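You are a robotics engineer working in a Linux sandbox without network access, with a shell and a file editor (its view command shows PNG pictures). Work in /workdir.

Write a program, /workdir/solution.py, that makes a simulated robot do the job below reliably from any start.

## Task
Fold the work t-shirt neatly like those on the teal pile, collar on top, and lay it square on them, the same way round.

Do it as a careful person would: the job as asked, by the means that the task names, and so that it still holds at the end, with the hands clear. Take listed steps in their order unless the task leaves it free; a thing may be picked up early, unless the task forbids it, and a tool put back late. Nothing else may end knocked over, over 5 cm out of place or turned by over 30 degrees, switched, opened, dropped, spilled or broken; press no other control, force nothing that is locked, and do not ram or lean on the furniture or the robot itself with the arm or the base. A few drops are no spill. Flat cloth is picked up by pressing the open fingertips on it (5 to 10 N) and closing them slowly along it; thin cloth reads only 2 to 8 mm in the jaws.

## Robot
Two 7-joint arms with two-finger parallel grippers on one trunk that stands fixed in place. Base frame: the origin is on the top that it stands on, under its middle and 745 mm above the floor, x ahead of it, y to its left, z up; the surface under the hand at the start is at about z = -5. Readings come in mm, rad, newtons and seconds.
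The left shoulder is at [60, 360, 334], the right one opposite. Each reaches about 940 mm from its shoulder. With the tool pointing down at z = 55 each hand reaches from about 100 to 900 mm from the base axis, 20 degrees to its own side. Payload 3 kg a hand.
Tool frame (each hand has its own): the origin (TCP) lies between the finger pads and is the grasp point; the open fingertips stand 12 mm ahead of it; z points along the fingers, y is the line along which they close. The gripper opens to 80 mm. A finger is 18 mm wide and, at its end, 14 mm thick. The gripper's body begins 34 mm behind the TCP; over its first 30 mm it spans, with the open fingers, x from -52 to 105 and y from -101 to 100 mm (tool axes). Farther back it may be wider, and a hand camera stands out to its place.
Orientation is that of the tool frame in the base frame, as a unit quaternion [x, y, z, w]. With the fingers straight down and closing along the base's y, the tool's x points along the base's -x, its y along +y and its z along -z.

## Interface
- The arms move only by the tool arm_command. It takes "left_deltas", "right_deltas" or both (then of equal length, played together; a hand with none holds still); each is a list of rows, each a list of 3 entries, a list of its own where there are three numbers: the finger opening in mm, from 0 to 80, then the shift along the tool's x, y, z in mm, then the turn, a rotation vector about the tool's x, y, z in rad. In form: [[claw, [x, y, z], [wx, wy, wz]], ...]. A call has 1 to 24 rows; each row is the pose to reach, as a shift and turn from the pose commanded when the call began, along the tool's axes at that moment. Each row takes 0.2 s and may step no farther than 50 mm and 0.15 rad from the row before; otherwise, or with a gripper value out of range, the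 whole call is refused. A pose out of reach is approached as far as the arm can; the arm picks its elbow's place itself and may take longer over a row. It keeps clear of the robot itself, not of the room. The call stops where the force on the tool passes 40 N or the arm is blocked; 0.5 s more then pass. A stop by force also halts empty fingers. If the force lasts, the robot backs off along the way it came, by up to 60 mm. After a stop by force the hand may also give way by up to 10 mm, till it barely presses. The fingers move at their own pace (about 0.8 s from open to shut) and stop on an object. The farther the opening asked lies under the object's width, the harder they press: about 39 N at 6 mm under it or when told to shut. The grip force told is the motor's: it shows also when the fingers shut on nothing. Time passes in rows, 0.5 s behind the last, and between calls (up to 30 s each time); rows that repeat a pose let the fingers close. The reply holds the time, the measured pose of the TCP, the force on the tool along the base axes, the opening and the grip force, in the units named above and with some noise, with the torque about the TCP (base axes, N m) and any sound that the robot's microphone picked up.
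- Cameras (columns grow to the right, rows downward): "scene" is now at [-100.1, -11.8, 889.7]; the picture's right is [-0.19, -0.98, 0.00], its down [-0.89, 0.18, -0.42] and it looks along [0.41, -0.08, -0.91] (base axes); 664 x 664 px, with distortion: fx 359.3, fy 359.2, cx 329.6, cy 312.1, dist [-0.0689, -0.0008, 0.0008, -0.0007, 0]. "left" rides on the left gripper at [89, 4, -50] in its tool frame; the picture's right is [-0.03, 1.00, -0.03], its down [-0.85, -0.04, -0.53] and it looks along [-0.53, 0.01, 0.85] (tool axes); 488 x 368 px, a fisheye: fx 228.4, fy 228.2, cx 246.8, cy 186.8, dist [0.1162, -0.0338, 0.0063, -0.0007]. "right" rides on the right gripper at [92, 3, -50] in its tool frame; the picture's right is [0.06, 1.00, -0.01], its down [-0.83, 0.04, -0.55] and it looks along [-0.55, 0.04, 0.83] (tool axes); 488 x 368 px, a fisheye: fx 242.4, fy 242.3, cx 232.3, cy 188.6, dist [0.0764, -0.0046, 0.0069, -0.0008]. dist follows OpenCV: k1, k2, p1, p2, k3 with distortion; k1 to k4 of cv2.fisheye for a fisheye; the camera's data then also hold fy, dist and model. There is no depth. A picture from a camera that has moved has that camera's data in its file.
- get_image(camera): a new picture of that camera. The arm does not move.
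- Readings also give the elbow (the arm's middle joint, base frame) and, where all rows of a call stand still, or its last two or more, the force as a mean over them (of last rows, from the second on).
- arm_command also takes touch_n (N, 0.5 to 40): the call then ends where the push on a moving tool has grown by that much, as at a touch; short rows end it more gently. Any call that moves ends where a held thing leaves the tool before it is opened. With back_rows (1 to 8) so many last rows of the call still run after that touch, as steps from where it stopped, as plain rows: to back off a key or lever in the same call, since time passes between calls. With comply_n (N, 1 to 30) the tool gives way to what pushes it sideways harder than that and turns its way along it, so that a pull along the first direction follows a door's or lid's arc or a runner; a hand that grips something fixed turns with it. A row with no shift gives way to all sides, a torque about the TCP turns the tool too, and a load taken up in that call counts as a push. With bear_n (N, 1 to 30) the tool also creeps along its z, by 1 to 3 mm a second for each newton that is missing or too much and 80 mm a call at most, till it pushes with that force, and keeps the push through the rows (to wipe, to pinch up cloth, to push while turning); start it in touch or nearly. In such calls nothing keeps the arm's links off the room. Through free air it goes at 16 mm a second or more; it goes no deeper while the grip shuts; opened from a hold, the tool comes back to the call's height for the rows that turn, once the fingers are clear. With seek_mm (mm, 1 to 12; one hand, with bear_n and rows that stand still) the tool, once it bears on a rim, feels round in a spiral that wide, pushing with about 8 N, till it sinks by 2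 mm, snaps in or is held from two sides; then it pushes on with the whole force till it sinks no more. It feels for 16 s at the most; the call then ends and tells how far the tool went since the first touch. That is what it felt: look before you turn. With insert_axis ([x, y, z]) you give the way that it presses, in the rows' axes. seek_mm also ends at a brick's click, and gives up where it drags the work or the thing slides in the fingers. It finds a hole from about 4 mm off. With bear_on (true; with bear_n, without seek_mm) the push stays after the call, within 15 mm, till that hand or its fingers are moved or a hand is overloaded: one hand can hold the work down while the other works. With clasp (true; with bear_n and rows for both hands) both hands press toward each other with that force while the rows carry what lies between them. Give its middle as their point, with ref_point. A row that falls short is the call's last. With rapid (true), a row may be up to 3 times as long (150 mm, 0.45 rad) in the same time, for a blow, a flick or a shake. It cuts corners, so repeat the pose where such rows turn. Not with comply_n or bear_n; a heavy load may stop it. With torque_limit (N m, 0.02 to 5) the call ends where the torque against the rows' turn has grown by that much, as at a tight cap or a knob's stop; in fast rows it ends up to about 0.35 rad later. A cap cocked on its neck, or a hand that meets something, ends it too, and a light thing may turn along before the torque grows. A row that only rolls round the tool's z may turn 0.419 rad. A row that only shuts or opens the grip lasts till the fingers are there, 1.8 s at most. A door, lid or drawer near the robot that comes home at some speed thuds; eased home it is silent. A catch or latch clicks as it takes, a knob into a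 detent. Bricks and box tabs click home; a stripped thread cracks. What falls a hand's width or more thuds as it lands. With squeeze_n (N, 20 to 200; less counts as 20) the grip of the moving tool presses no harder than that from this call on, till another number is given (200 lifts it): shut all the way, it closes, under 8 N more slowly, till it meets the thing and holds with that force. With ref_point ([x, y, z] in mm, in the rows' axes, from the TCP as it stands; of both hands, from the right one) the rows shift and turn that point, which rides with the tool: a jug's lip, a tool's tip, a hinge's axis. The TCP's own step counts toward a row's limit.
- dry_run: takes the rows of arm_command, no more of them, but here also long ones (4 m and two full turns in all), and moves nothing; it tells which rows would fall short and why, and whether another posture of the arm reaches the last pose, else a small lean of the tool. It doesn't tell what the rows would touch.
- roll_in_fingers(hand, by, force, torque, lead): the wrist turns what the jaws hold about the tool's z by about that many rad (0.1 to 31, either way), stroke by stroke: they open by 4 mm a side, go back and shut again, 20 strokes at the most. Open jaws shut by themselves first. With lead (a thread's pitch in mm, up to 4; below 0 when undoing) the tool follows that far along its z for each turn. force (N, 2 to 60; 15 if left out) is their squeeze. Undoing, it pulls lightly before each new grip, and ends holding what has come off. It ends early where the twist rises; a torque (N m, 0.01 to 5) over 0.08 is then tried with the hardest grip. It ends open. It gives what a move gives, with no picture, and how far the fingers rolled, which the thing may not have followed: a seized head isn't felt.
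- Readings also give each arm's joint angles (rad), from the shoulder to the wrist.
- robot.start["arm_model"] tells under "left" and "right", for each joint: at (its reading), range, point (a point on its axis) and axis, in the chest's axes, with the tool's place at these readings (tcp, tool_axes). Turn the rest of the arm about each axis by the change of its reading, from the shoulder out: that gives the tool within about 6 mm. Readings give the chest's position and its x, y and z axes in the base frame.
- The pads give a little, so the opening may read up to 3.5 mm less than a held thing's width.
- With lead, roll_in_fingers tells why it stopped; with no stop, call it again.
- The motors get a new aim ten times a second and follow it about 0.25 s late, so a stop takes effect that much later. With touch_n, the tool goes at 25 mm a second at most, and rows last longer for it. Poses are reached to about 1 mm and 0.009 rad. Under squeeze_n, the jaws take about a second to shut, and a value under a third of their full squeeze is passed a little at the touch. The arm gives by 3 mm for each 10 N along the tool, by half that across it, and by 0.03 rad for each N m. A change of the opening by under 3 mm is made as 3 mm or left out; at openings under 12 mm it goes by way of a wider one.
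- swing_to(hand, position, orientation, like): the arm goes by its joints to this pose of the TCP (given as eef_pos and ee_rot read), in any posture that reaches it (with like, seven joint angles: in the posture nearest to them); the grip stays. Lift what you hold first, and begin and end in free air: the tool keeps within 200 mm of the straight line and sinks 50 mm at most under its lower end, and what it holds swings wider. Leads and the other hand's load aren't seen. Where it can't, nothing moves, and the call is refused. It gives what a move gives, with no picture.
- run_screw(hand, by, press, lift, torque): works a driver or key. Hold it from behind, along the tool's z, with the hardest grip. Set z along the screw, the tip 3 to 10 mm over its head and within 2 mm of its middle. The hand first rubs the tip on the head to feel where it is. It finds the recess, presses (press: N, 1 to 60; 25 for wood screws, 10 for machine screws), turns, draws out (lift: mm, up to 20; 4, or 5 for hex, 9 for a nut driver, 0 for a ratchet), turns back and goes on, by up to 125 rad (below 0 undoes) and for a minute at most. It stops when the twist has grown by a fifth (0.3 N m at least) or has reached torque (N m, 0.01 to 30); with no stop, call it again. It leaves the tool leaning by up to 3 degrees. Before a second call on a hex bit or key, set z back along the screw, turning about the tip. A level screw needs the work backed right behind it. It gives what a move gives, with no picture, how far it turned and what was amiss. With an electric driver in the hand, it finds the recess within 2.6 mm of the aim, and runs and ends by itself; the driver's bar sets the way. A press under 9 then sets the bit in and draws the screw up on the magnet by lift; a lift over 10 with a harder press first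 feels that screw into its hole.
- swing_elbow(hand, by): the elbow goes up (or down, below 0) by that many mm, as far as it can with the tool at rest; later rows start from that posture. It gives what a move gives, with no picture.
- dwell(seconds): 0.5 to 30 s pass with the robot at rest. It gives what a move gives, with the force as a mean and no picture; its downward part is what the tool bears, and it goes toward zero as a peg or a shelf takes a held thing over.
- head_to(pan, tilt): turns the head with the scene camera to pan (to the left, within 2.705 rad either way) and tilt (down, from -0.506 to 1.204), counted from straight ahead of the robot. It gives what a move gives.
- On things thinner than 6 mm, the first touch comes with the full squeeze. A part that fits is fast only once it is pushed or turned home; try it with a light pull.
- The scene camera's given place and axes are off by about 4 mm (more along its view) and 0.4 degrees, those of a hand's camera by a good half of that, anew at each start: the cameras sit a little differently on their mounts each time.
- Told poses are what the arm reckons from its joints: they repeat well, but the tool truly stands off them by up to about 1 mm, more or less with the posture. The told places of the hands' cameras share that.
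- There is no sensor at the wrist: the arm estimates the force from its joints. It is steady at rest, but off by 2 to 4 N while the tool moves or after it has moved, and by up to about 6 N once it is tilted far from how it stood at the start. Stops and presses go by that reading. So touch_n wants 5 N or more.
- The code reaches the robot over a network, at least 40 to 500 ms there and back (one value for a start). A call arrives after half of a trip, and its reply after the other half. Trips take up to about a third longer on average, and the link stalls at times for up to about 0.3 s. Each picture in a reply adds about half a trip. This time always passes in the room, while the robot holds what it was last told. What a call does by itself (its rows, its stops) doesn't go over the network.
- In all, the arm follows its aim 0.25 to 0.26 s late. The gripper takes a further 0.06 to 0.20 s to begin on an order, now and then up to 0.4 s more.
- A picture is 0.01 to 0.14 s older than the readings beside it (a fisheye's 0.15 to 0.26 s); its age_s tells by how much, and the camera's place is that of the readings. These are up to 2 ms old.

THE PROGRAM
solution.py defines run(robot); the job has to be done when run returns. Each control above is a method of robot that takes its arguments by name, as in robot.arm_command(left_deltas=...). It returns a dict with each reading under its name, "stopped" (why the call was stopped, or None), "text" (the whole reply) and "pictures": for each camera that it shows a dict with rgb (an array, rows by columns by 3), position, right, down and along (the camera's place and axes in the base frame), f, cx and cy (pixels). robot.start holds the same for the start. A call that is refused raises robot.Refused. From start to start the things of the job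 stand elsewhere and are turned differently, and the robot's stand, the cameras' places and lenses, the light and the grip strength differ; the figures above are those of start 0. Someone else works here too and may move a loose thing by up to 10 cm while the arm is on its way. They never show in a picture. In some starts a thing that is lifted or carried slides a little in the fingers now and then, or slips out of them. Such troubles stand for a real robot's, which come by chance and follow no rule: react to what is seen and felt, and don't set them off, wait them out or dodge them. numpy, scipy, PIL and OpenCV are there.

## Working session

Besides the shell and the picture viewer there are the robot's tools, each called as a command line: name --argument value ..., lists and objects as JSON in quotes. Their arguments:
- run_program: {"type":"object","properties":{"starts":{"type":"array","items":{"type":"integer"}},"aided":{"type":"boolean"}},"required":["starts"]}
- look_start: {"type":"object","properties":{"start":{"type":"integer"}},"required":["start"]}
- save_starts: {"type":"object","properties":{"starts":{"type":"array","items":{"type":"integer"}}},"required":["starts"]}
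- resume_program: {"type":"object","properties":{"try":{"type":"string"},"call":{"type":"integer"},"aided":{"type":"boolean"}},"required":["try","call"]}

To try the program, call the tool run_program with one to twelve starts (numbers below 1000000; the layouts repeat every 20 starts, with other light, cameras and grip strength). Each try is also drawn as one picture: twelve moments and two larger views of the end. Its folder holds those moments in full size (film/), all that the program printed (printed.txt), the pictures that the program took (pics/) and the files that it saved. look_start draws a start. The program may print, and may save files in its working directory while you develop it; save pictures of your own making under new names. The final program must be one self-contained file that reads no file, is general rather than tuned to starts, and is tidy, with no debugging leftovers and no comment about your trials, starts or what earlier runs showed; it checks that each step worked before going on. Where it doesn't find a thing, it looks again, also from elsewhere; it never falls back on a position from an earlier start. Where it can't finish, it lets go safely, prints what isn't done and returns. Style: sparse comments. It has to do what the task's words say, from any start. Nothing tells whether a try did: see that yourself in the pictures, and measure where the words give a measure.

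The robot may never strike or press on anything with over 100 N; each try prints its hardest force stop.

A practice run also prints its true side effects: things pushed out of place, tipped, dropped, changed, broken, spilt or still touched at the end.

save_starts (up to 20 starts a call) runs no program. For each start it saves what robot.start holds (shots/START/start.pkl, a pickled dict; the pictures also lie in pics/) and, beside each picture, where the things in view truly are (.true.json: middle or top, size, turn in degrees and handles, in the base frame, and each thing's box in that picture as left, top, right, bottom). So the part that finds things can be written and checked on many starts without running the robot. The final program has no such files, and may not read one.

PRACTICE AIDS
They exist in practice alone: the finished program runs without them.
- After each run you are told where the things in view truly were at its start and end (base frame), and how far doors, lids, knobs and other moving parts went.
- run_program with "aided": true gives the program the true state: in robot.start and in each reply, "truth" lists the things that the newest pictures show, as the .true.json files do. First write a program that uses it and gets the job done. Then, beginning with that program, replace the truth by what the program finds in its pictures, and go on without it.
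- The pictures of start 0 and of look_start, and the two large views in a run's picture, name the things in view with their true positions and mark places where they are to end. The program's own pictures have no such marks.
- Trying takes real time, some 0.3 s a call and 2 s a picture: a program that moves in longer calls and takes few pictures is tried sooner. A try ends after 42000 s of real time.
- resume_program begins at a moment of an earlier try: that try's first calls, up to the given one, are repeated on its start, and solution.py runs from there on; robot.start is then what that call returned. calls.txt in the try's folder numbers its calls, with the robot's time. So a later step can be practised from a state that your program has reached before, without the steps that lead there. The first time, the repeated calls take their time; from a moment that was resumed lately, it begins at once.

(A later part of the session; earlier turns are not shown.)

```bash
cd /workdir && cat src/b_move.py && cat dev/devrun.py dev/build.py dev/x_air5.py dev/mkair.py
```

```text
# ---------------------------------------------------------------- moving

SHOULDER = {"left": np.array([60.0, 360.0, 334.0]), "right": np.array([60.0, -360.0, 334.0])}
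LEFT_BASE_CORNERS = np.array([[160.0, 265.0], [160.0, 455.0]])
FINGERS_DOWN = Rotation.from_quat([0, 1, 0, 0])
OPEN, WIDE = 60.0, 76.0
FINGERTIP = 13.0


def pose(place, z, yaw, lean=(0, 0)):
    """A hand's pose: its camera looks toward yaw, and its fingers lean from straight down along lean."""
    return np.array([*place, z, yaw, *lean], float)


def raised(poses, by):
    return {hand: p + [0, 0, by, 0, 0, 0] for hand, p in poses.items()}


def attitude(poses):
    yaw, lean_x, lean_y = np.radians(poses[..., 3:]).T
    return (Rotation.from_rotvec(np.stack([lean_y, -lean_x, 0 * yaw], -1))
            * Rotation.from_rotvec(np.stack([0 * yaw, 0 * yaw, yaw], -1)) * FINGERS_DOWN)


def eye_pose(place, z, yaw, tilt=16):
    """The pose that puts a hand's camera at that place, looking more steeply down by tilt."""
    p = pose(place, z, yaw, -tilt * unit(yaw))
    p[:3] -= attitude(p).apply([90, 0, -50])
    return p


def leaned_to_reach(hand, poses, level_jaws=False):
    """The poses with the least further lean that brings the wrist within the arm's span."""
    offset = poses[:, None, :3] - SHOULDER[hand]
    extra = np.array(sorted(np.arange(-42, 60, 0.5), key=abs))[:, None]
    way = poses[:, 3] if level_jaws else np.degrees(np.arctan2(offset[:, 0, 1], offset[:, 0, 0]))
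    lean = poses[:, None, 4:] + extra * unit(way).T[:, None]
    size = np.linalg.norm(lean, axis=-1, keepdims=True) + 1e-9
    fingers = np.concatenate([np.sin(np.radians(size)) * lean / size, -np.cos(np.radians(size))], -1)
    wrist = offset - 207 * fingers
    span = np.hypot((wrist * fingers).sum(-1), np.linalg.norm(np.cross(wrist, fingers), axis=-1) - 88)
    best = np.abs(span - np.clip(span, 220, 700)).argmin(1)
    return np.c_[poses[:, :4], lean[np.arange(len(poses)), best]]


def with_level_jaws(poses):
    return {hand: leaned_to_reach(hand, p[None], level_jaws=True)[0] for hand, p in poses.items()}


class Arms:
    """Moves the hands and keeps track of what they were last told."""

    def __init__(self, robot):
        self.robot, self.reading = robot, robot.start
        self.pose = {hand: self.measured(hand, 0) for hand in HANDS}
        self.grip = {hand: OPEN for hand in HANDS}

    def measured(self, hand, about_yaw):
        turn = Rotation.from_quat(self.reading[hand + "_ee_rot"])
        fingers = turn.apply([0, 0, 1])
        lean = np.degrees(np.arccos(np.clip(-fingers[2], -1, 1))) * unit(heading(fingers))
        yaw = -np.degrees((attitude(pose((0, 0), 0, 0, lean)).inv() * turn).as_rotvec()[2])
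        x, y, z = self.reading[hand + "_eef_pos"]
        return pose((x, y), z, about_yaw + wrapped(yaw - about_yaw), lean)

    def force(self, hand):
        return np.array(self.reading[hand + "_force"])

    def holds(self, hand):
        return self.grip[hand] == 0 and self.reading[hand + "_opening"] > 0.9

    def rows(self, tracks):
        rows = {}
        for hand, track in tracks.items():
            back = attitude(self.pose[hand]).inv()
            shifts = back.apply(track[:, :3] - self.pose[hand][:3]).tolist()
            turns = (back * attitude(track)).as_rotvec().tolist()
            rows[hand + "_deltas"] = [[self.grip[hand], *row] for row in zip(shifts, turns)]
        return rows

    def reaches(self, *stations):
        tracks = {hand: np.array([with_level_jaws(station)[hand] for station in stations]) for hand in stations[0]}
        return "would fall short" not in self.robot.dry_run(**self.rows(tracks))["text"]

    def play(self, tracks, **options):
        """Sends rows of poses. Tells whether a touch ended them."""
        for first in range(0, len(next(iter(tracks.values()))), 24):
            parts = {hand: track[first:first + 24] for hand, track in tracks.items()}
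            self.reading = self.robot.arm_command(**self.rows(parts), **options)
            stopped = self.reading["stopped"]
            touched = bool(stopped) and "as much as was asked" in stopped
            short = any(norm(part[-1, :3] - self.reading[hand + "_eef_pos"]) > 12 for hand, part in parts.items())
            for hand, part in parts.items():
                got = part[np.linalg.norm(part[:, :3] - self.reading[hand + "_eef_pos"], axis=1).argmin()]
                if touched:
                    self.pose[hand] = pose(got[:2], self.reading[hand + "_eef_pos"][2], got[3], got[4:])
                elif stopped or short:
                    self.pose[hand] = self.measured(hand, got[3])
                else:
                    self.pose[hand] = part[-1].copy()
            if touched:
                return True
            if stopped or short:
                print('AT', [self.pose[h].round().tolist() for h in parts])  #dbg
                raise Failed(stopped or "an arm cannot reach its place")
        return False

    def follow(self, keys, poses_at, step, **options):
        """Moves through the keys in even rows; poses_at gives the hands' poses for an array of keys."""
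        legs = []
        for a, b in zip(keys, keys[1:]):
            fine = {hand: leaned_to_reach(hand, p) for hand, p in poses_at(np.linspace(a, b, 41)).items()}
            cost = np.full(41, 1e-6)
            for hand in fine:
                fine[hand] = p = np.vstack([legs[-1][hand][-1] if legs else self.pose[hand], fine[hand]])
                turn = (attitude(p[:-1]).inv() * attitude(p[1:])).magnitude()
                cost = np.max([cost, np.linalg.norm(np.diff(p[:, :3], axis=0), axis=1) / step, turn / 0.125], 0)
            total = np.r_[0, np.cumsum(cost)]
            marks = np.linspace(0, total[-1], int(np.ceil(total[-1])) + 1)[1:]
            legs.append({hand: np.transpose([np.interp(marks, total, values) for values in p.T])
                         for hand, p in fine.items()})
        return self.play({hand: np.vstack([leg[hand] for leg in legs]) for hand in legs[0]}, **options)

    def move(self, *stations, step=45, **options):
        """Moves through stations, each of which holds a pose for the same hands."""
        hands = list(stations[0])
        keys = [np.concatenate([station[hand] for hand in hands]) for station in (self.pose, *stations)]
        return self.follow(keys, lambda k: dict(zip(hands, np.hsplit(k, len(hands)))), step, **options)

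    def carry(self, *stations, step=30):
        """Like move, but the line between the hands turns instead of cutting the corner."""
        def key(station):
            left, right = station["left"], station["right"]
            line = right[:2] - left[:2]
            return np.r_[(left[:2] + right[:2]) / 2, heading(line), norm(line), left[2:], right[2:]]

        def poses_at(k):
            half = (unit(k[:, 2]) * k[:, 3] / 2).T
            return {"left": np.c_[k[:, :2] - half, k[:, 4:8]], "right": np.c_[k[:, :2] + half, k[:, 8:]]}

        keys = np.array([key(station) for station in (self.pose, *stations)])
        keys[:, 2] = np.unwrap(keys[:, 2], period=360)
        self.follow(keys, poses_at, step)
        if not all(self.holds(hand) for hand in HANDS):
            raise Failed("the shirt slipped out of a hand")

    def swing(self, hand, goal, elbow_out):
        """Takes an empty hand to a pose, with its elbow turned away from the other arm by about so many rad."""
        goal = leaned_to_reach(hand, goal[None])[0]
        mirror = 1 if hand == "left" else -1
        way = heading(goal[:2] - SHOULDER[hand][:2])
        like = [-mirror * np.radians(way) - elbow_out, 0.3, elbow_out, 2.0, -elbow_out / 2, 1.0,
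                mirror * np.radians(goal[3] - way)]
        self.reading = self.robot.swing_to(hand=hand, position=goal[:3].tolist(),
                                           orientation=attitude(goal).as_quat().tolist(), like=list(map(float, like)))
        self.pose[hand] = self.measured(hand, goal[3]) if self.reading["stopped"] else goal
        if self.reading["stopped"]:
            raise Failed(self.reading["stopped"])

    def set_grip(self, opening, hands=HANDS, **options):
        self.grip.update({hand: float(opening) for hand in hands})
        self.play({hand: self.pose[hand][None] for hand in hands}, **options)

    def press(self, hands, depth):
        """Lowers the open fingertips onto the cloth. An arm is stiffer near its base, so goes more gently there."""
        deeper = {}
        for hand in hands:
            give = np.clip((norm(self.pose[hand][:2] - SHOULDER[hand][:2]) - 300) / 200, 0, 1)
            if not self.move({hand: raised(self.pose, -depth)[hand]}, step=1.5 + 2 * give, touch_n=6):
                raise Failed("the fingers feel nothing under the cloth")
            deeper[hand] = raised(self.pose, -0.5 - 2 * give)[hand]
        self.move(deeper)

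    def hover(self, spots, height):
        self.move(raised(with_level_jaws(spots), height))

    def pinch(self, spots, margin, thickness):
        """Pinches up cloth whose top is within margin of the spots. A catch thinner than asked is tried again."""
        spots, opening = with_level_jaws(spots), max(self.grip.values())
        self.hover(spots, FINGERTIP + margin + 12)
        hands = list(spots)
        for _ in range(3):
            self.move(raised({hand: spots[hand] for hand in hands}, FINGERTIP + margin))
            self.press(hands, 2 * margin + 12)
            self.set_grip(0, hands, squeeze_n=30)
            print('PINCH', *[f"{self.reading[h + '_opening']}@{self.reading[h + '_gripper_force']:.0f}" for h in spots], end=' ')  #dbg
            hands = [hand for hand in spots if self.reading[hand + "_opening"] < thickness]
            if not hands:
                return
            self.set_grip(opening, hands)
        raise Failed("the fingers do not catch all layers of the cloth")

    def picture(self, name):
        camera = dict(self.robot.get_image(camera=name)["pictures"][name])
        if name in HANDS:
            camera["tool"] = attitude(self.pose[name])
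        return camera


import pickle, base64, traceback, time
class Spy:
    def __init__(s, r, n=0): s.r = r; s.start = r.start; s.n = n; s.log = open('log.txt', 'w'); s.last = r.start
    def __getattr__(s, k):
        f = getattr(s.r, k)
        if k == 'Refused': return f
        def call(**kw):
            s.n += 1; l = f(**kw)
            if k == 'dry_run':
                print(s.n, 'dry', l['text'][:150], file=s.log); return l
            if k == 'get_image':
                print(s.n, 'pic', kw['camera'], file=s.log); return l
            s.last = l
            print(s.n, k[:3], kw.get('camera', ''), 't', l['time_s'], (l['stopped'] or '')[:60], *([f"| {h[0]} {l[h+'_eef_pos']} F{l[h+'_force']} o{l[h+'_opening']} g{l[h+'_gripper_force']} q{np.round(l[h+'_joint angles'],1).tolist()}" for h in HANDS] if k != 'get_image' else []), file=s.log, flush=True)
            for x in l['text'].split('\n'):
                if k != 'get_image' and not x.startswith(('time_s', 'left_', 'right_', 'left joints', 'right joints', 'chest', 'head pan', 'stops so')) and 'as was asked' not in x: print('  NOTE', s.n, x.replace('hand out of reach, approached as far as the arm can','')[:120]); print(l['left_joint angles'], l['right_joint angles'], file=s.log)
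            return l
        return call
def run(robot):
    spy = Spy(robot, CALL0); job = Job(spy); t0 = time.time()
    global V
    V = int(np.linalg.norm(np.array(HOMES) - robot.start['left_eef_pos'], axis=1).argmin())
    if STATE:
        d = eval(STATE); job.arms.pose = d.pop('_pose'); job.arms.grip = d.pop('_grip'); job.__dict__.update(d)
    def rp(v):
        if isinstance(v, Frame): return f'Frame({rp(v.origin)},{float(v.angle)})'
        if isinstance(v, np.ndarray): return f'np.array({v.tolist()})'
        if isinstance(v, dict): return '{' + ','.join(f'{k!r}:{rp(x)}' for k, x in v.items()) + '}'
        if hasattr(v, '_fields'): return type(v).__name__ + '(' + ','.join(map(rp, v)) + ')'
        if isinstance(v, (list, tuple)): return '[' + ','.join(map(rp, v)) + ']'
        if isinstance(v, np.generic): return repr(v.item())
        return repr(v) if isinstance(v, (int, float, str)) else 'None'
    for name in TODO or STEPS:
        d = {k: v for k, v in job.__dict__.items() if k not in ('arms', 'robot')}; d['_pose'] = job.arms.pose; d['_grip'] = job.arms.grip
        open(f'state_{name}.txt', 'w').write(f'{spy.n}\n' + rp(d))
        print(f'[{name} @{spy.n} t{spy.last["time_s"]:.0f}]', file=spy.log)
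        try: getattr(job, name)()
        except Exception as e:
            print('EXC', name, traceback.format_exc()[-350:] if not isinstance(e, Failed) else e); break
    print([(round(t['top_z'] - job.level), t['lies_open']) for t in robot.get_image(camera='left').get('truth', []) if 'lies_open' in t], end=' ')
    print('END', spy.n, spy.last['time_s'], 'wall', round(time.time() - t0))
HOMES = [[652.6, 241.7, 344.1], [618.7, 262.2, 242.1], [573.5, 213.1, 246.8], [542.6, 244.4, 250.6], [508.1, 154.9, 318.9], [578.4, 342.5, 244.9], [605.2, 223.5, 289.7], [635.7, 169.1, 298.5], [598.0, 276.6, 278.5], [565.2, 310.4, 286.9], [540.0, 147.2, 284.6], [552.0, 280.4, 272.9], [573.4, 228.3, 300.0], [531.5, 224.0, 268.5], [553.6, 268.1, 325.0], [550.2, 255.6, 304.0], [587.7, 195.9, 300.0], [580.8, 230.7, 307.2], [640.3, 245.3, 265.9], [540.2, 399.8, 244.0]]
"""build.py first last [run-folder-for-state] [extra.py] : dev build of solution.py"""
import sys,glob,re
src=''.join(open(f).read() for f in sorted(glob.glob('src/*.py')))
for x in sys.argv[3:]:
    if x.endswith('.py'): src+='\n'+open(x).read()
steps=eval(re.findall(r'^STEPS = (\[.*\])',src,re.M)[-1])
a,b=sys.argv[1:3];todo=steps[steps.index(a):steps.index(b)+1];state='';n=0
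for x in sys.argv[3:]:
    if not x.endswith('.py'):
        x,_,nm=x.partition(':')
        n,state=open(f'runs/{x}/state_{nm or a}.txt').read().split('\n');print('resume',x,'call',n)
open('solution.py','w').write(src+f'\nTODO={todo!r}\nCALL0={n}\nSTATE={state!r}\n'+open('dev/devrun.py').read())
compile(open('solution.py').read(),'s','exec')
DATA=[[408.6, 521.4, 4.5, 657.4, -523.0, -2.4, 102.0, -72.0, 13.8, 628.0, -171.0, 591.0, 277.0, 156.1, -191.3, 3.1, 580.9, -73.7, 4.7], [420.2, 524.0, 4.8, 689.7, -508.1, -2.8, 142.0, -97.0, 17.8, 681.3, -160.7, 618.0, 292.0, 202.2, -213.3, 6.1, 627.2, -63.1, 8.0], [477.9, 482.6, -19.0, 571.5, -568.6, -11.3, 137.0, -29.0, 2.2, 627.0, -231.0, 685.0, 213.0, 163.3, -156.3, -8.6, 599.7, -126.9, -7.4], [538.3, 480.2, -5.4, 651.6, -542.7, -5.9, 160.0, -46.0, 4.9, 666.0, -225.3, 702.0, 224.0, 193.6, -172.3, -6.2, 635.2, -122.0, -4.6], [460.4, 502.2, -4.8, 610.8, -563.8, -9.4, 140.0, -71.0, 3.5, 637.0, -263.0, 687.0, 185.0, 171.3, -198.4, -7.8, 608.8, -158.0, -6.4], [522.9, 505.8, -0.7, 656.9, -537.1, -9.0, 175.0, -51.0, 2.6, 675.0, -251.0, 731.0, 197.0, 203.2, -178.6, -8.6, 647.6, -145.3, -7.1], [531.9, 477.5, -17.6, 631.5, -564.1, -10.5, 126.0, -85.0, 7.6, 636.0, -241.0, 649.0, 209.0, 165.9, -209.3, -3.1, 601.1, -139.9, -1.7], [408.4, 506.2, 7.9, 751.8, -497.5, 5.4, 129.0, -108.0, 11.9, 650.0, -225.0, 632.0, 224.0, 176.0, -229.4, 0.8, 605.2, -127.0, 2.3], [539.0, 490.3, -6.5, 630.0, -536.0, -7.1, 122.0, -74.0, 12.1, 641.3, -186.7, 621.0, 257.0, 172.0, -194.7, 1.5, 597.0, -92.3, 2.6], [384.4, 528.5, -2.7, 727.3, -451.4, 3.4, 124.0, -63.0, 15.7, 655.0, -144.0, 607.0, 303.0, 182.1, -180.7, 4.6, 605.4, -50.7, 6.1], [387.2, 465.4, 13.5, 752.8, -511.7, 6.3, 169.0, -182.0, 23.9, 697.0, -187.0, 587.0, 243.0, 240.2, -290.5, 13.3, 634.3, -100.2, 14.3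], [467.1, 531.3, -5.5, 602.0, -486.4, -5.6, 109.0, -18.0, 8.2, 626.0, -171.0, 639.0, 285.0, 149.9, -141.7, -2.3, 589.1, -66.9, -1.6], [532.1, 534.8, -11.7, 653.0, -520.4, -6.1, 131.0, -21.0, 8.8, 648.4, -168.0, 657.0, 287.0, 171.8, -144.7, -2.3, 611.1, -63.1, -1.1], [379.0, 542.9, 0.9, 693.6, -470.3, 2.6, 122.0, -64.0, 17.4, 652.0, -131.0, 591.3, 316.0, 181.9, -180.2, 6.2, 599.5, -35.5, 7.7], [367.4, 586.7, 9.7, 752.4, -413.6, 6.8, 158.0, -24.0, 15.6, 688.0, -107.0, 647.0, 343.0, 214.2, -141.8, 4.6, 638.8, -9.0, 5.2], [315.3, 539.9, 9.4, 822.0, -387.1, 13.9, 192.0, -80.0, 23.2, 724.0, -94.0, 621.0, 345.0, 263.8, -189.0, 12.5, 663.7, -3.7, 13.2], [404.0, 538.5, -4.2, 668.0, -521.4, -4.3, 190.0, -75.0, 7.7, 694.0, -229.0, 711.0, 217.0, 229.8, -199.4, -3.1, 657.1, -128.4, -2.2], [338.3, 511.5, 14.6, 786.9, -432.9, 9.7, 129.0, -125.0, 25.2, 668.7, -118.7, 545.0, 319.0, 202.2, -232.0, 14.6, 602.3, -30.0, 15.8], [333.9, 534.3, 15.9, 765.6, -446.5, 7.4, 137.0, -86.0, 19.1, 671.3, -136.7, 597.0, 309.0, 200.2, -199.9, 8.5, 615.4, -42.8, 9.5], [419.8, 612.9, 12.2, 749.3, -378.7, 6.1, 181.0, -29.0, 18.8, 722.0, -83.0, 650.0, 368.0, 244.1, -143.1, 8.3, 663.9, 14.5, 9.1]]

def air(self):
    arms=self.arms;g=globals();real=print
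    Arms.holds=lambda s,h:True
    def pinch(s,spots,margin,thickness): s.hover(spots,13);s.grip={h:0. for h in HANDS}
    Arms.pinch=pinch;Arms.picture=lambda s,n:None;Arms.set_grip=lambda s,o,**k:None
    Arms.force=lambda s,h:np.r_[(10 if h=='left' and self.span>635 else 0)*unit(self.table.angle-90),0]
    g['View']=type('W',(),{'__init__':lambda s,*a:None,'differs_from':lambda s,o:False})
    def look(st,z,find): arms.move(st);return answers.pop(0)()
    self.look=look;log=[];g['print']=lambda *a,**k: real(*a,**k) if 'file' in k else log.append(' '.join(map(str,a)))
    for i in [k for k in LAYOUTS if LAYOUTS.index(k)%2==V%2]:
        d=np.array(DATA[i]);self.level=42;self.pile_top=66;log.clear();real(f'[layout {i}]',file=self.robot.log)
        self.pile=Folded(None,348,271).moved(d[:2],d[2]);self.table=Frame(d[3:5],d[5]);self.spread=Spread(Frame(d[6:8],d[8]),d[9:11],d[11:13])
        def drawn(): w=self.within_reach();return w.moved(w.frame.at(180,-4),w.frame.angle+3)
        answers=[lambda:(None,Frame(d[13:15],d[15]),Frame(d[16:18],d[18]),d[9:11]),lambda:(None,Frame(self.bench.at(-135,310),self.bench.angle-90),262),lambda:self.pile,drawn,lambda:None]
        g['find_folded']=lambda p:self.pile
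        try:
            n='home';arms.swing('right',pose((550,-230),300,0),.1);arms.swing('left',pose(HOMES[i][:2],300,0),.1)
            arms.move(self.over(self.pile.middle,-170),self.over(self.pile.middle))
            for n in ["pinch_fold_line", "hang_by_fold_line", "lay_strip", "check_strip", "draw_pile", "hang_by_middle", "lay_on_pile", "return_pile"]:
                real(f'[{n}]',file=self.robot.log);getattr(self,n)()
            real(i,'ok',*[x for x in log if x.startswith(('  NOTE','APART 2','APART 3'))],end='; ')
        except Exception as e:
            real('\n',i,n,repr(e)[:200],*[x for x in log if x.startswith(('  NOTE','AT'))][-2:])
            try: arms.move({'left':arms.pose['left']+[0,60,40,0,0,0],'right':arms.pose['right']+[0,-60,40,0,0,0]})
            except Failed: pass
    g['print']=real
Job.air=air
LAYOUTS=list(range(20))
STEPS = ["air"]
import sys,pickle,glob
exec(''.join(open(f).read() for f in sorted(glob.glob('src/*.py'))))
G=pickle.load(open('dev/geo.pkl','rb'));D=[]
for i in range(20):
    c=pickle.load(open(f'shots/{i}/start.pkl','rb'))['pictures']['scene'];v=View([c],0);sp=find_spread_shirt(v.patches()[0])
    a,b,_=find_fold_line(v,sp,122);g=G[i]
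    D.append(np.r_[g[0],g[1],g[2],g[3],sp.frame.origin,sp.frame.angle,sp.hem_right,sp.hem_left,a.origin,a.angle,b.origin,b.angle].round(1).tolist())
open('dev/x_air5.py','w').write(f'DATA={D}\n'+'''
def air(self):
    arms=self.arms;g=globals();real=print
    Arms.holds=lambda s,h:True
    def pinch(s,spots,margin,thickness): s.hover(spots,13);s.grip={h:0. for h in HANDS}
    Arms.pinch=pinch;Arms.picture=lambda s,n:None;Arms.set_grip=lambda s,o,**k:None
    Arms.force=lambda s,h:np.r_[(10 if h=='left' and self.span>635 else 0)*unit(self.table.angle-90),0]
    g['View']=type('W',(),{'__init__':lambda s,*a:None,'differs_from':lambda s,o:False})
    def look(st,z,find): arms.move(st);return answers.pop(0)()
    self.look=look;log=[];g['print']=lambda *a,**k: real(*a,**k) if 'file' in k else log.append(' '.join(map(str,a)))
    for i in [k for k in LAYOUTS if LAYOUTS.index(k)%2==V%2]:
        d=np.array(DATA[i]);self.level=42;self.pile_top=66;log.clear();real(f'[layout {i}]',file=self.robot.log)
        self.pile=Folded(None,348,271).moved(d[:2],d[2]);self.table=Frame(d[3:5],d[5]);self.spread=Spread(Frame(d[6:8],d[8]),d[9:11],d[11:13])
        def drawn(): w=self.within_reach();return w.moved(w.frame.at(180,-4),w.frame.angle+3)
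        answers=[lambda:(None,Frame(d[13:15],d[15]),Frame(d[16:18],d[18]),d[9:11]),lambda:(None,Frame(self.bench.at(-135,310),self.bench.angle-90),262),lambda:self.pile,drawn,lambda:None]
        g['find_folded']=lambda p:self.pile
        try:
            n='home';arms.swing('right',pose((550,-230),300,0),.1);arms.swing('left',pose(HOMES[i][:2],300,0),.1)
            arms.move(self.over(self.pile.middle,-170),self.over(self.pile.middle))
            for n in ["pinch_fold_line", "hang_by_fold_line", "lay_strip", "check_strip", "draw_pile", "hang_by_middle", "lay_on_pile", "return_pile"]:
                real(f'[{n}]',file=self.robot.log);getattr(self,n)()
            real(i,'ok',*[x for x in log if x.startswith(('  NOTE','APART 2','APART 3'))],end='; ')
        except Exception as e:
            real('\\n',i,n,repr(e)[:200],*[x for x in log if x.startswith(('  NOTE','AT'))][-2:])
            try: arms.move({'left':arms.pose['left']+[0,60,40,0,0,0],'right':arms.pose['right']+[0,-60,40,0,0,0]})
            except Failed: pass
    g['print']=real
Job.air=air
LAYOUTS='''+(sys.argv[1] if len(sys.argv)>1 else 'list(range(20))')+'''
STEPS = ["air"]
''')
```

```bash
cd /workdir && cat src/a_see.py
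```

```text
"""Fold the work t-shirt like those on the pile and lay it on them.

Lengths are in mm and angles in degrees, in the base frame.
"""
from collections import namedtuple

import cv2
import numpy as np
from scipy import ndimage
from scipy.spatial.transform import Rotation

HANDS = ("left", "right")


class Failed(Exception):
    """A step that did not work out."""


def unit(angle):
    return np.array([np.cos(np.radians(angle)), np.sin(np.radians(angle))])


def heading(v):
    return float(np.degrees(np.arctan2(v[1], v[0])))


def wrapped(angle):
    return (angle + 180) % 360 - 180


def norm(v):
    return float(np.linalg.norm(v))


class Frame:
    """Axes on the table: s runs from a shirt's collar to its hem, t to the left of that."""

    def __init__(self, origin, angle):
        self.origin, self.angle = np.array(origin, float), angle
        self.axes = np.array([unit(angle), unit(angle + 90)])

    def at(self, s, t):
        return self.origin + s * self.axes[0] + t * self.axes[1]

    def of(self, points):
        return (np.asarray(points) - self.origin) @ self.axes.T


def fit_line(x, y, tolerance=4.0):
    """Slope and offset of the line that most of the points lie on."""
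    if len(x) < 8:
        raise Failed("too little of an edge is in view")
    i, j = np.random.default_rng(0).integers(len(x), size=(2, 300))
    apart = np.abs(x[i] - x[j]) > 0.2 * np.ptp(x)
    i, j = i[apart], j[apart]
    slope = (y[i] - y[j]) / (x[i] - x[j])
    miss = np.abs(y - y[i, None] - slope[:, None] * (x - x[i, None]))
    near = miss[np.minimum(miss, tolerance).sum(1).argmin()] < tolerance
    return np.polyfit(x[near], y[near], 1)


# ---------------------------------------------------------------- seeing

def project(camera, points):
    d = points - np.array(camera["position"])
    x, y, z = (d @ np.array(camera[axis]) for axis in ("right", "down", "along"))
    k = camera.get("dist", np.zeros(5))
    r = np.hypot(x, y) + 1e-9
    off_axis = np.arctan2(r, z)
    if camera.get("model") == "fisheye":
        scale = off_axis * np.polyval([*k[3::-1], 1], off_axis ** 2) / r
        u, v = x * scale, y * scale
    else:
        a, b = x / np.maximum(z, 1), y / np.maximum(z, 1)
        r2 = a * a + b * b
        scale = np.polyval([k[4], k[1], k[0], 1], r2)
        u = a * scale + 2 * k[2] * a * b + k[3] * (r2 + 2 * a * a)
        v = b * scale + 2 * k[3] * a * b + k[2] * (r2 + 2 * b * b)
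    u = camera["cx"] + camera["f"] * u
    v = camera["cy"] + camera.get("fy", camera["f"]) * v
    rows, columns = camera["rgb"].shape[:2]
    inside = (off_axis < 1.0) & (u > 1) & (u < columns - 2) & (v > 1) & (v < rows - 2)
    return u.astype(np.float32), v.astype(np.float32), inside


class View:
    """Pictures laid out on a level plane, with the teal cloth marked."""

    CELL = 2.0
    GRID = np.stack(np.meshgrid(np.arange(1000, -100, -CELL), np.arange(950, -750, -CELL),
                                indexing="ij"), -1)

    def __init__(self, cameras, height):
        shape = self.GRID.shape[:2]
        points = np.dstack([self.GRID, np.full(shape, height)])
        self.rgb, cloth, steepest = np.zeros((*shape, 3), np.float32), np.zeros(shape, bool), np.zeros(shape)
        for camera in cameras:
            u, v, seen = project(camera, points)
            rays = points - camera["position"]
            if "tool" in camera:
                seen &= rays @ camera["tool"].apply([1, 0, 1.1]) > 0  # short of the fingers
            rgb = cv2.remap(np.float32(camera["rgb"]), u, v, cv2.INTER_LINEAR)
            steepness = seen * -rays[..., 2] / np.linalg.norm(rays, axis=-1)
            better = steepness > steepest
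            self.rgb[better], cloth[better] = rgb[better], self.teal(rgb, seen)[better]
            steepest[better] = steepness[better]
        self.cloth = ndimage.binary_fill_holes(ndimage.binary_opening(cloth))
        self.clear = ndimage.binary_erosion(steepest > 0, iterations=3)

    @staticmethod
    def teal(rgb, seen):
        red, green, blue = cv2.split(cv2.GaussianBlur(rgb, (0, 0), 0.7))
        teal = (np.minimum(green, 1.2 * blue) - red) / (green + red + 10)
        sample, level = teal[seen][::7], 0.18
        for _ in range(3):
            if 0 < (sample > level).sum() < sample.size:
                level = 0.55 * np.median(sample[sample <= level]) + 0.45 * np.median(sample[sample > level])
        return teal > max(level, 0.09)

    def patches(self):
        """The pieces of cloth in view, the largest first."""
        labels, _ = ndimage.label(self.cloth)
        areas = np.bincount(labels.ravel())[1:] * self.CELL ** 2
        return [Patch(self, labels == i + 1) for i in np.argsort(-areas) if areas[i] > 8000]

    def patch_at(self, point):
        for patch in self.patches():
            if np.linalg.norm(patch.points - point, axis=1).min() < 60:
                return patch
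        raise Failed("no cloth is in view where it should be")

    def without(self, patch):
        self.cloth &= ~ndimage.binary_dilation(patch.mask, iterations=4)
        return self

    def differs_from(self, other):
        changed = (self.cloth != other.cloth) & self.clear & other.clear
        return ndimage.binary_erosion(changed, iterations=6).any()


class Patch:
    """A piece of cloth: its inner points, its outline and the part of that in plain view."""

    def __init__(self, view, mask):
        self.mask = mask
        self.points = view.GRID[mask]
        self.middle = self.points.mean(0)
        contours, _ = cv2.findContours(np.uint8(mask), cv2.RETR_EXTERNAL, cv2.CHAIN_APPROX_NONE)
        columns, rows = max(contours, key=len)[:, 0].T
        self.outline = view.GRID[rows, columns]
        self.plain = view.clear[rows, columns]
        self.edge = self.outline[self.plain]

    def corners(self, arm=9):
        """Index and bend of each outward corner of the outline."""
        before = self.outline - np.roll(self.outline, arm, 0)
        after = np.roll(self.outline, -arm, 0) - self.outline
        bend = np.degrees(np.angle((after @ [1, 1j]) * (before @ [1, -1j])))
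        bend = ndimage.gaussian_filter1d(bend * np.sign(bend.sum()), 1, mode="wrap")
        peaks = (bend == ndimage.maximum_filter1d(bend, 2 * arm + 1, mode="wrap")) & (bend > 30) & self.plain
        return [(i, bend[i]) for i in np.flatnonzero(peaks)]


def farthest(points, direction):
    if not len(points):
        raise Failed("a corner of the shirt is not in view")
    reach = points @ direction
    return points[reach > reach.max() - 1.0].mean(0)


def within(points, centre, radius):
    return points[np.linalg.norm(points - centre, axis=1) < radius]


def crossing(along, across, at, reach=4):
    """The along values of those points of an outline whose across value is near at."""
    near = np.abs(across - at) < reach
    if not near.any():
        raise Failed("an edge of the shirt is not in view")
    return along[near]


Spread = namedtuple("Spread", "frame hem_right hem_left")


def find_neck(patch, near, radius):
    """The two points of the collar: corners of the outline with a hollow between them."""
    best, best_score = None, 0
    corners = [(i, bend) for i, bend in patch.corners() if norm(patch.outline[i] - near) < radius]
    for i, bend_i in corners:
        for j, bend_j in corners:
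            a, b = patch.outline[i], patch.outline[j]
            between = np.roll(patch.outline, -i, 0)[:(j - i) % len(patch.outline)]
            if not 115 < norm(a - b) < 195 or len(between) * View.CELL > 1.4 * norm(a - b):
                continue
            inward = unit(heading(b - a) + 90)
            depth = np.median((between - a) @ inward) * np.sign((patch.middle - a) @ inward)
            if depth > 6 and min(bend_i, bend_j) > best_score:
                best, best_score = (a, b), min(bend_i, bend_j)
    if best is None:
        raise Failed("the shirt's collar cannot be made out")
    left = unit(heading(patch.middle - np.mean(best, 0)) + 90)
    return sorted(best, key=lambda point: point @ left)


def find_spread_shirt(patch):
    """The collar and the hem's corners of a shirt that lies open."""
    collar = np.mean(find_neck(patch, patch.middle, 1000), 0)
    angle = heading(patch.middle - collar)
    hem = [farthest(patch.outline, unit(angle + turn)) for turn in (-35, 35)]
    if not 380 < norm(hem[1] - hem[0]) < 560:
        raise Failed("the shirt's hem cannot be made out")
    return Spread(Frame(collar, heading(np.mean(hem, 0) - collar)), *hem)


def find_fold_line(view, spread, half):
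    """Places on the shoulder and on the hem, half to the right of the shirt's middle, and the hem's corner."""
    body = view.patch_at(spread.frame.at(70, 0))
    right, left = find_neck(body, spread.frame.origin, 130)
    neck = Frame((right + left) / 2, heading(left - right) - 90)
    shoulder = neck.at(crossing(*neck.of(body.edge).T, -half).min() + 20, -half)
    edge = view.patch_at(spread.hem_right).edge
    corner = farthest(within(edge, spread.hem_right, 100), unit(spread.frame.angle - 48))
    hem = Frame(corner, heading(spread.hem_left - spread.hem_right) - 90)
    inward = norm(spread.hem_left - spread.hem_right) / 2 - half
    end = hem.at(crossing(*hem.of(edge).T, inward).max() - 25, inward)
    return Frame(shoulder, neck.angle), Frame(end, hem.angle), corner


def find_table(view, patch):
    """The table's far right corner, as a frame whose s points out over the far edge."""
    distance = ndimage.distance_transform_edt(~patch.mask) * view.CELL
    colour = np.log(cv2.GaussianBlur(view.rgb, (0, 0), 1.5) + 10)
    difference = colour - np.median(colour[(distance > 15) & (distance < 40)], 0)
    shade = difference.mean(-1)
    tint = np.linalg.norm(difference - shade[..., None], axis=-1)
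    labels, _ = ndimage.label(ndimage.binary_opening((np.hypot(tint, 0.2 * shade) < 0.075) | (distance < 8),
                                                     iterations=3))
    top = Patch(view, labels == np.bincount(labels[patch.mask]).argmax())
    x, y = top.outline.T
    far = (x > patch.middle[0] + 100) & (np.abs(y - patch.middle[1]) < 400)
    angle = -np.degrees(np.arctan(fit_line(y[far], x[far])[0]))
    frame = Frame((0, 0), angle)
    s, t = frame.of(top.outline).T

    def commonest(values):
        if not len(values):
            raise Failed("the table's edges cannot be made out")
        return values[(np.abs(values - values[:, None]) < 4).sum(1).argmax()]

    edge = commonest(s[far])
    side = commonest(t[(s > edge - 450) & (t < frame.of(patch.middle)[1] - 250)])
    return Frame(frame.at(edge, side), angle)


class Folded(namedtuple("Folded", "frame length width")):
    @property
    def middle(self):
        return self.frame.at(self.length / 2, 0)

    def moved(self, middle, angle):
        return self._replace(frame=Frame(middle - self.length / 2 * unit(angle), angle))


def find_folded(patch):
    """A shirt whose sides are folded in. Its frame starts level with the points of the collar."""
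    centre, (one, other), angle = cv2.minAreaRect(np.float32(patch.outline))
    angle += 90 * (other > one)
    s = Frame(centre, angle).of(patch.points)[:, 0]
    angle += 180 * ((s < s.min() + 30).sum() > (s > s.max() - 30).sum())
    frame = Frame(centre, wrapped(angle))
    s, t = frame.of(patch.edge).T
    body = (s > s.min() + 70) & (s < s.max() - 25)
    right, left = (fit_line(s[body & side], t[body & side]) for side in (t < 0, t > 0))
    slope, middle = (right + left) / 2
    width = left[1] - right[1]
    frame = Frame(frame.at(0, middle), frame.angle + np.degrees(np.arctan(slope)))
    s, t = frame.of(patch.outline).T
    collar = (s[t < 0].min() + s[t > 0].min()) / 2
    end = np.median(s[(s > 0) & (np.abs(t) < 0.4 * width)])
    return Folded(Frame(frame.at(collar, 0), frame.angle), end - collar, width)


def top_height(cameras, points):
    """The height at which two pictures agree best about the cloth over the points."""
    details = []
    for camera in cameras:
        grey = np.float32(camera["rgb"]).mean(-1)
        details.append(cv2.GaussianBlur(grey, (0, 0), 1.2) - cv2.GaussianBlur(grey, (0, 0), 8))

    def agreement(height):
        samples = []
        for camera, detail in zip(cameras, details):
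            u, v, _ = project(camera, np.c_[points, np.full(len(points), height)])
            samples.append(ndimage.map_coordinates(detail, [v, u], order=1))
        return np.corrcoef(samples)[0, 1]

    return max(np.arange(0, 160.0), key=agreement)
```

run_program --starts '[0,1]' --aided true

```text
start 0: the program ran to its end; ended at 767 s after 256 calls; force stops 0; side effects: none; picture: runs/029_start0/film.png
truly, at the start (base frame, mm): work t-shirt middle [350.0, -5.0, 6.0], its own corners (two of the hem, then the upper outer ends) [[630.0, -169.0, -3.0], [593.0, 292.0, 9.0], [189.0, 290.0, 9.0], [269.0, -375.0, 2.0]], the middle of its top edge [124.0, -59.0, -3.0], 72% lying open
truly, at the end (base frame, mm): work t-shirt middle [350.0, -5.0, 6.0], its own corners (two of the hem, then the upper outer ends) [[630.0, -169.0, -3.0], [593.0, 292.0, 9.0], [189.0, 290.0, 9.0], [269.0, -375.0, 2.0]], the middle of its top edge [124.0, -59.0, -3.0], 72% lying open

 0 pinch_fold_line Failed('an arm cannot reach its place')   NOTE 7 left : row 4 (row 4: the arm would meet the other arm; short by 25.0 mm and 0.052 rad) AT [[164.0, -170.0, 227.0, 4.0, -3.0, -0.0], [581.0, -74.0, 215.0, 5.0, -0.0, -0.0]]
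2 ok   NOTE 15 left : row 4 (row 4: the arm would meet the other arm; short by 9.0 mm and 0.017 rad); 
 4 pinch_fold_line Failed('an arm cannot reach its place')   NOTE 53 left : row 4 (row 4: the arm would meet the other arm; short by 27.0 mm and 0.052 rad) AT [[183.0, -178.0, 228.0, -7.0, -3.0, 0.0], [609.0, -158.0, 215.0, -6.0, -0.0, 0.0]]

 6 pinch_fold_line Failed('an arm cannot reach its place')   NOTE 61 left : row 4 (row 4: the arm would meet the other arm; short by 30.0 mm and 0.07 rad) AT [[178.0, -185.0, 229.0, -3.0, -4.0, -0.0], [601.0, -140.0, 215.0, -2.0, 0.0, 0.0]]
8 ok   NOTE 69 left : row 4 (row 4: the arm would meet the other arm; short by 6.0 mm and 0.017 rad); 
 10 pinch_fold_line Failed('an arm cannot reach its place')   NOTE 106 left : row 3 (row 3: the arm would meet the other arm; short by 31.0 mm and 0.07 rad) AT [[252.0, -234.0, 246.0, 15.0, -7.0, -2.0], [655.0, -117.0, 237.0, 15.0, -1.0, -1.0]]
12 ok; 14 ok; 16 ok; 18 ok; [(-1, 0.72)] END 255 766.3 wall 466

start 1: the program ran to its end; ended at 941 s after 311 calls; force stops 0; side effects: none; picture: runs/029_start1/film.png
truly, at the start (base frame, mm): work t-shirt middle [378.0, -31.0, 5.0], its own corners (two of the hem, then the upper outer ends) [[668.0, -174.0, -3.0], [599.0, 284.0, 8.0], [196.0, 253.0, 9.0], [323.0, -405.0, 2.0]], the middle of its top edge [155.0, -100.0, -3.0], 72% lying open; folded work t-shirt middle [403.0, 516.0, 25.0], turned 96.0 degrees; folded work t-shirt middle [398.0, 516.0, 4.0], turned 93.0 degrees
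truly, at the end (base frame, mm): work t-shirt middle [378.0, -31.0, 6.0], its own corners (two of the hem, then the upper outer ends) [[668.0, -173.0, -3.0], [599.0, 284.0, 8.0], [197.0, 252.0, 10.0], [323.0, -405.0, 2.0]], the middle of its top edge [155.0, -101.0, -3.0], 72% lying open
1 ok; 3 ok; 5 ok; 
 7 pinch_fold_line Failed('an arm cannot reach its place')   NOTE 117 left : row 4 (row 4: the arm would meet the other arm; short by 21.0 mm and 0.052 rad) AT [[184.0, -212.0, 224.0, 1.0, -3.0, -0.0], [605.0, -128.0, 215.0, 2.0, -0.0, -0.0]]
9 ok; 11 ok   NOTE 162 left : row 4 (row 4: the arm would meet the other arm; short by 4.0 mm and 0.017 rad); 13 ok; 15 ok; 
 17 pinch_fold_line Failed('an arm cannot reach its place')   NOTE 273 left : row 3 (row 3: the arm would meet the other arm; short by 17.0 mm and 0.035 rad) AT [[210.0, -187.0, 239.0, 16.0, -6.0, -2.0], [624.0, -46.0, 237.0, 16.0, -2.0, -1.0]]
19 ok; [(-1, 0.72)] END 310 940.2 wall 592
```

```bash
cd /workdir && grep -n "def pinch_fold_line" -A42 dev/old_job_028.py; sed -n 1,14p runs/029_start0/log.txt | cut -c1-330; cat dev/arm.py
```

```text
[air @0 t0]
[layout 0]
1 swi  t 1.1  | l [652.6, 241.5, 344.0] F[-0.3, -0.1, -1.2] o80.1 g0.0 q[0.1, 0.2, 0.1, 1.8, -0.0, 1.2, 0.2] | r [550.2, -229.9, 299.5] F[0.9, 0.3, 0.2] o80.1 g0.0 q[0.2, -0.1, 0.0, 2.3, 0.0, 1.0, 0.3]
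2 swi  t 2.3  | l [652.5, 241.8, 300.2] F[-0.7, -2.2, -0.9] o80.1 g0.1 q[0.1, 0.2, 0.1, 1.9, -0.0, 1.0, 0.2] | r [550.0, -229.4, 299.6] F[1.0, 0.2, 0.2] o80.1 g0.1 q[0.2, -0.1, 0.0, 2.3, 0.0, 1.0, 0.3]
3 arm  t 6.2  | l [428.7, 520.5, 486.8] F[-1.8, -0.2, -0.9] o59.8 g0.0 q[-0.1, -0.3, -0.2, 2.0, -0.2, 1.8, -0.3] | r [549.9, -230.3, 299.5] F[-0.7, 0.4, 0.4] o80.1 g0.1 q[0.2, -0.1, 0.0, 2.3, 0.0, 1.0, 0.3]
[pinch_fold_line]
4 swi  t 8.6  | l [428.7, 520.6, 486.7] F[-1.7, 0.1, -0.8] o59.8 g0.0 q[-0.1, -0.3, -0.2, 2.0, -0.2, 1.8, -0.3] | r [599.8, -250.0, 279.5] F[-1.4, 0.0, -1.3] o80.1 g0.1 q[-0.7, 0.1, 0.9, 2.1, -0.1, 1.0, 0.2]
5 arm  t 12.3  | l [430.1, 60.6, 320.1] F[0.1, -0.2, -0.4] o59.8 g0.0 q[0.2, -0.2, 0.5, 2.3, 0.1, 1.0, 0.7] | r [599.9, -249.7, 279.6] F[-0.5, 0.0, -0.9] o80.1 g0.1 q[-0.7, 0.1, 0.9, 2.1, -0.1, 1.0, 0.2]
6 arm  t 14.5  | l [197.9, -79.0, 278.8] F[-1.7, -0.1, -0.3] o59.8 g0.1 q[0.5, -0.2, 0.7, 2.4, 0.4, 1.1, 1.0] | r [651.9, -162.4, 302.4] F[-2.0, -0.7, 0.3] o59.8 g0.0 q[-0.4, 0.4, 0.8, 1.7, -0.3, 1.3, 0.4]
7 arm  t 16.2  | l [163.8, -170.2, 227.1] F[-2.0, 0.7, -1.9] o59.8 g0.0 q[0.6, 0.2, 0.8, 2.2, -0.1, 0.8, 1.5] | r [580.8, -73.5, 215.2] F[-1.2, -0.1, 0.2] o59.8 g0.0 q[-0.3, 0.4, 0.8, 2.0, -0.4, 0.9, 0.7]
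[0.553, 0.168, 0.824, 2.213, -0.099, 0.824, 1.501] [-0.293, 0.403, 0.848, 2.009, -0.387, 0.897, 0.679]
8 arm  t 17.5  | l [163.8, -109.5, 267.1] F[-1.5, 0.1, -1.8] o59.8 g0.1 q[0.5, -0.2, 0.8, 2.4, 0.2, 0.9, 1.2] | r [580.5, -133.5, 254.9] F[0.7, 0.9, -1.4] o59.8 g0.0 q[-0.5, 0.2, 0.9, 2.1, -0.2, 0.9, 0.5]
[layout 2]
9 swi  t 20.2  | l [164.2, -110.1, 267.2] F[-2.1, -0.2, -0.9] o59.8 g0.0 q[0.5, -0.2, 0.8, 2.4, 0.2, 0.9, 1.2] | r [549.8, -229.4, 299.8] F[1.1, 0.0, -0.1] o59.8 g0.1 q[0.3, -0.1, -0.0, 2.3, -0.0, 1.0, 0.3]
import pickle,numpy as np
from scipy.spatial.transform import Rotation as R
M=pickle.load(open('/workdir/shots/0/start.pkl','rb'))['arm_model']
def fk(h,q):
    m=M[h];T=np.eye(3);t=np.array([0,0,334.]);P=[];A=[]
    for p,a,q0,qi in zip(m['point'],m['axis'],m['at'],q):
        p=np.array(p);a=np.array(a);P.append(T@p+t);A.append(T@a)
        r=R.from_rotvec(a*(qi-q0)).as_matrix();t=t+T@(p-r@p);T=T@r
    return np.array(P),np.array(A),T@np.array(m['tcp'])+t,T@np.array(m['tool_axes']).T
def segs(h,q):
    P,A,tcp,_=fk(h,q);return {'up':(P[1],P[3]),'fore':(P[3],P[4]),'wr':(P[4],P[6]),'hand':(P[6],tcp)}
def sd(a,b):
    u=np.linspace(0,1,21)[:,None];x=a[0]+u*(a[1]-a[0]);y=b[0]+u*(b[1]-b[0]);d=np.linalg.norm(x[:,None]-y,axis=-1);i,j=np.unravel_index(d.argmin(),d.shape);return round(d.min()),int(i*5),int(j*5)
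if __name__=='__main__':
    import sys
    for l in sys.stdin:
        a,b=eval(l.replace('] [','],['));L,Rr=segs('left',a),segs('right',b)
        print(sorted((sd(L[i],Rr[j]),i,j) for i in L for j in Rr)[:5])
```

```bash
cd /workdir && grep -n "def " dev/old_job_028.py; sed -n 45,85p dev/old_job_028.py
```

```text
9:def eye_pose(place, height, yaw, tilt=16):
17:    def __init__(self, robot):
21:    def look(self, stations, height):
25:    def survey(self):
31:    def measure_pile(self):
42:    def find_first_fold(self):
61:    def lift_by_first_fold(self):
73:        def line(middle, height, angle, length):
83:        def pull():
91:    def plan_draw(self):
103:    def lay_strip(self):
111:        def line(s, height, slack=0, lean=0, droop=0):
122:    def find_strip(self):
135:    def slide_pile(self, pile, goal):
140:        def station(frame, gap, height=0):
149:    def find_pile(self, near):
153:    def draw_pile(self):
160:    def lift_by_middle(self):
174:    def across(self, middle, height, angle, wider=0, splay=0):
180:    def lay_on_pile(self):
184:        def station(s, height):
195:    def look_at_pile(self, frame, other={}):
201:    def return_pile(self):
        view = self.look([{"left": pose((430, 60), 320, yaw), "right": pose((600, -250), 280, yaw)},
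                          {"left": eye_pose(spread.frame.at(20, -50), self.level + 320, yaw),
                           "right": eye_pose(spread.hem_right + [-50, 0], self.level + 320, yaw, 8)}], self.level + 4)
        right, left = find_neck(view.patch_at(spread.frame.at(70, 0)), spread.frame.origin, 130)
        neck = Frame((right + left) / 2, heading(left - right) - 90)
        s, t = neck.of(view.patch_at(neck.at(70, 0)).edge).T
        shoulder = neck.at(s[np.abs(t + half) < 4].min() + 20, -half)
        edge = view.patch_at(spread.hem_right).edge
        corner = farthest(within(edge, spread.hem_right, 100), unit(yaw - 40))
        hem = Frame(corner, heading(spread.hem_left - spread.hem_right) - 90)
        inward = norm(spread.hem_left - spread.hem_right) / 2 - half
        s, t = hem.of(edge).T
        self.spots = {"left": pose(shoulder, self.level + 3, neck.angle),
                      "right": pose(hem.at(s[np.abs(t - inward) < 4].max() - 25, inward), self.level + 3, hem.angle)}
        self.table = Frame(self.table.origin + corner - spread.hem_right, self.table.angle)

    def lift_by_first_fold(self):
        arms = self.arms
        arms.move(raised(self.spots, 170))
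        for lean in range(0, 40, 6):  # away from the right arm's base
            self.spots["left"][4:] = -lean * unit(self.spots["left"][3])
            if arms.reaches(*({"left": raised(self.spots, height)["left"]} for height in (120, 75, 40, 5))):
                break
        print('LEAN', lean, end=' ')  #dbg
        arms.pinch(self.spots, margin=14)
        self.level = np.mean([arms.reading[hand + "_eef_pos"][2] for hand in HANDS]) - FINGERTIP - 3.5
        left, right = (self.spots[hand][:2] for hand in HANDS)

        def line(middle, height, angle, length):
            return {hand: pose(middle + side * length / 2 * unit(angle), self.level + height, angle)
                    for hand, side in zip(HANDS, (-1, 1))}

        angle, length = self.table.angle - 90, norm(right - left)
        middle = self.table.at(-300, 370)
        arms.carry(line((left + right) / 2 + [40, 0], 150, heading(right - left) - 12, length + 25),
                   line(middle + [60, 0], 400, angle / 2, length + 70),
                   line(middle, 550, angle, length + 140), step=38)

        def pull():
            return (arms.force("left") - arms.force("right"))[:2] @ unit(angle) / 2
```

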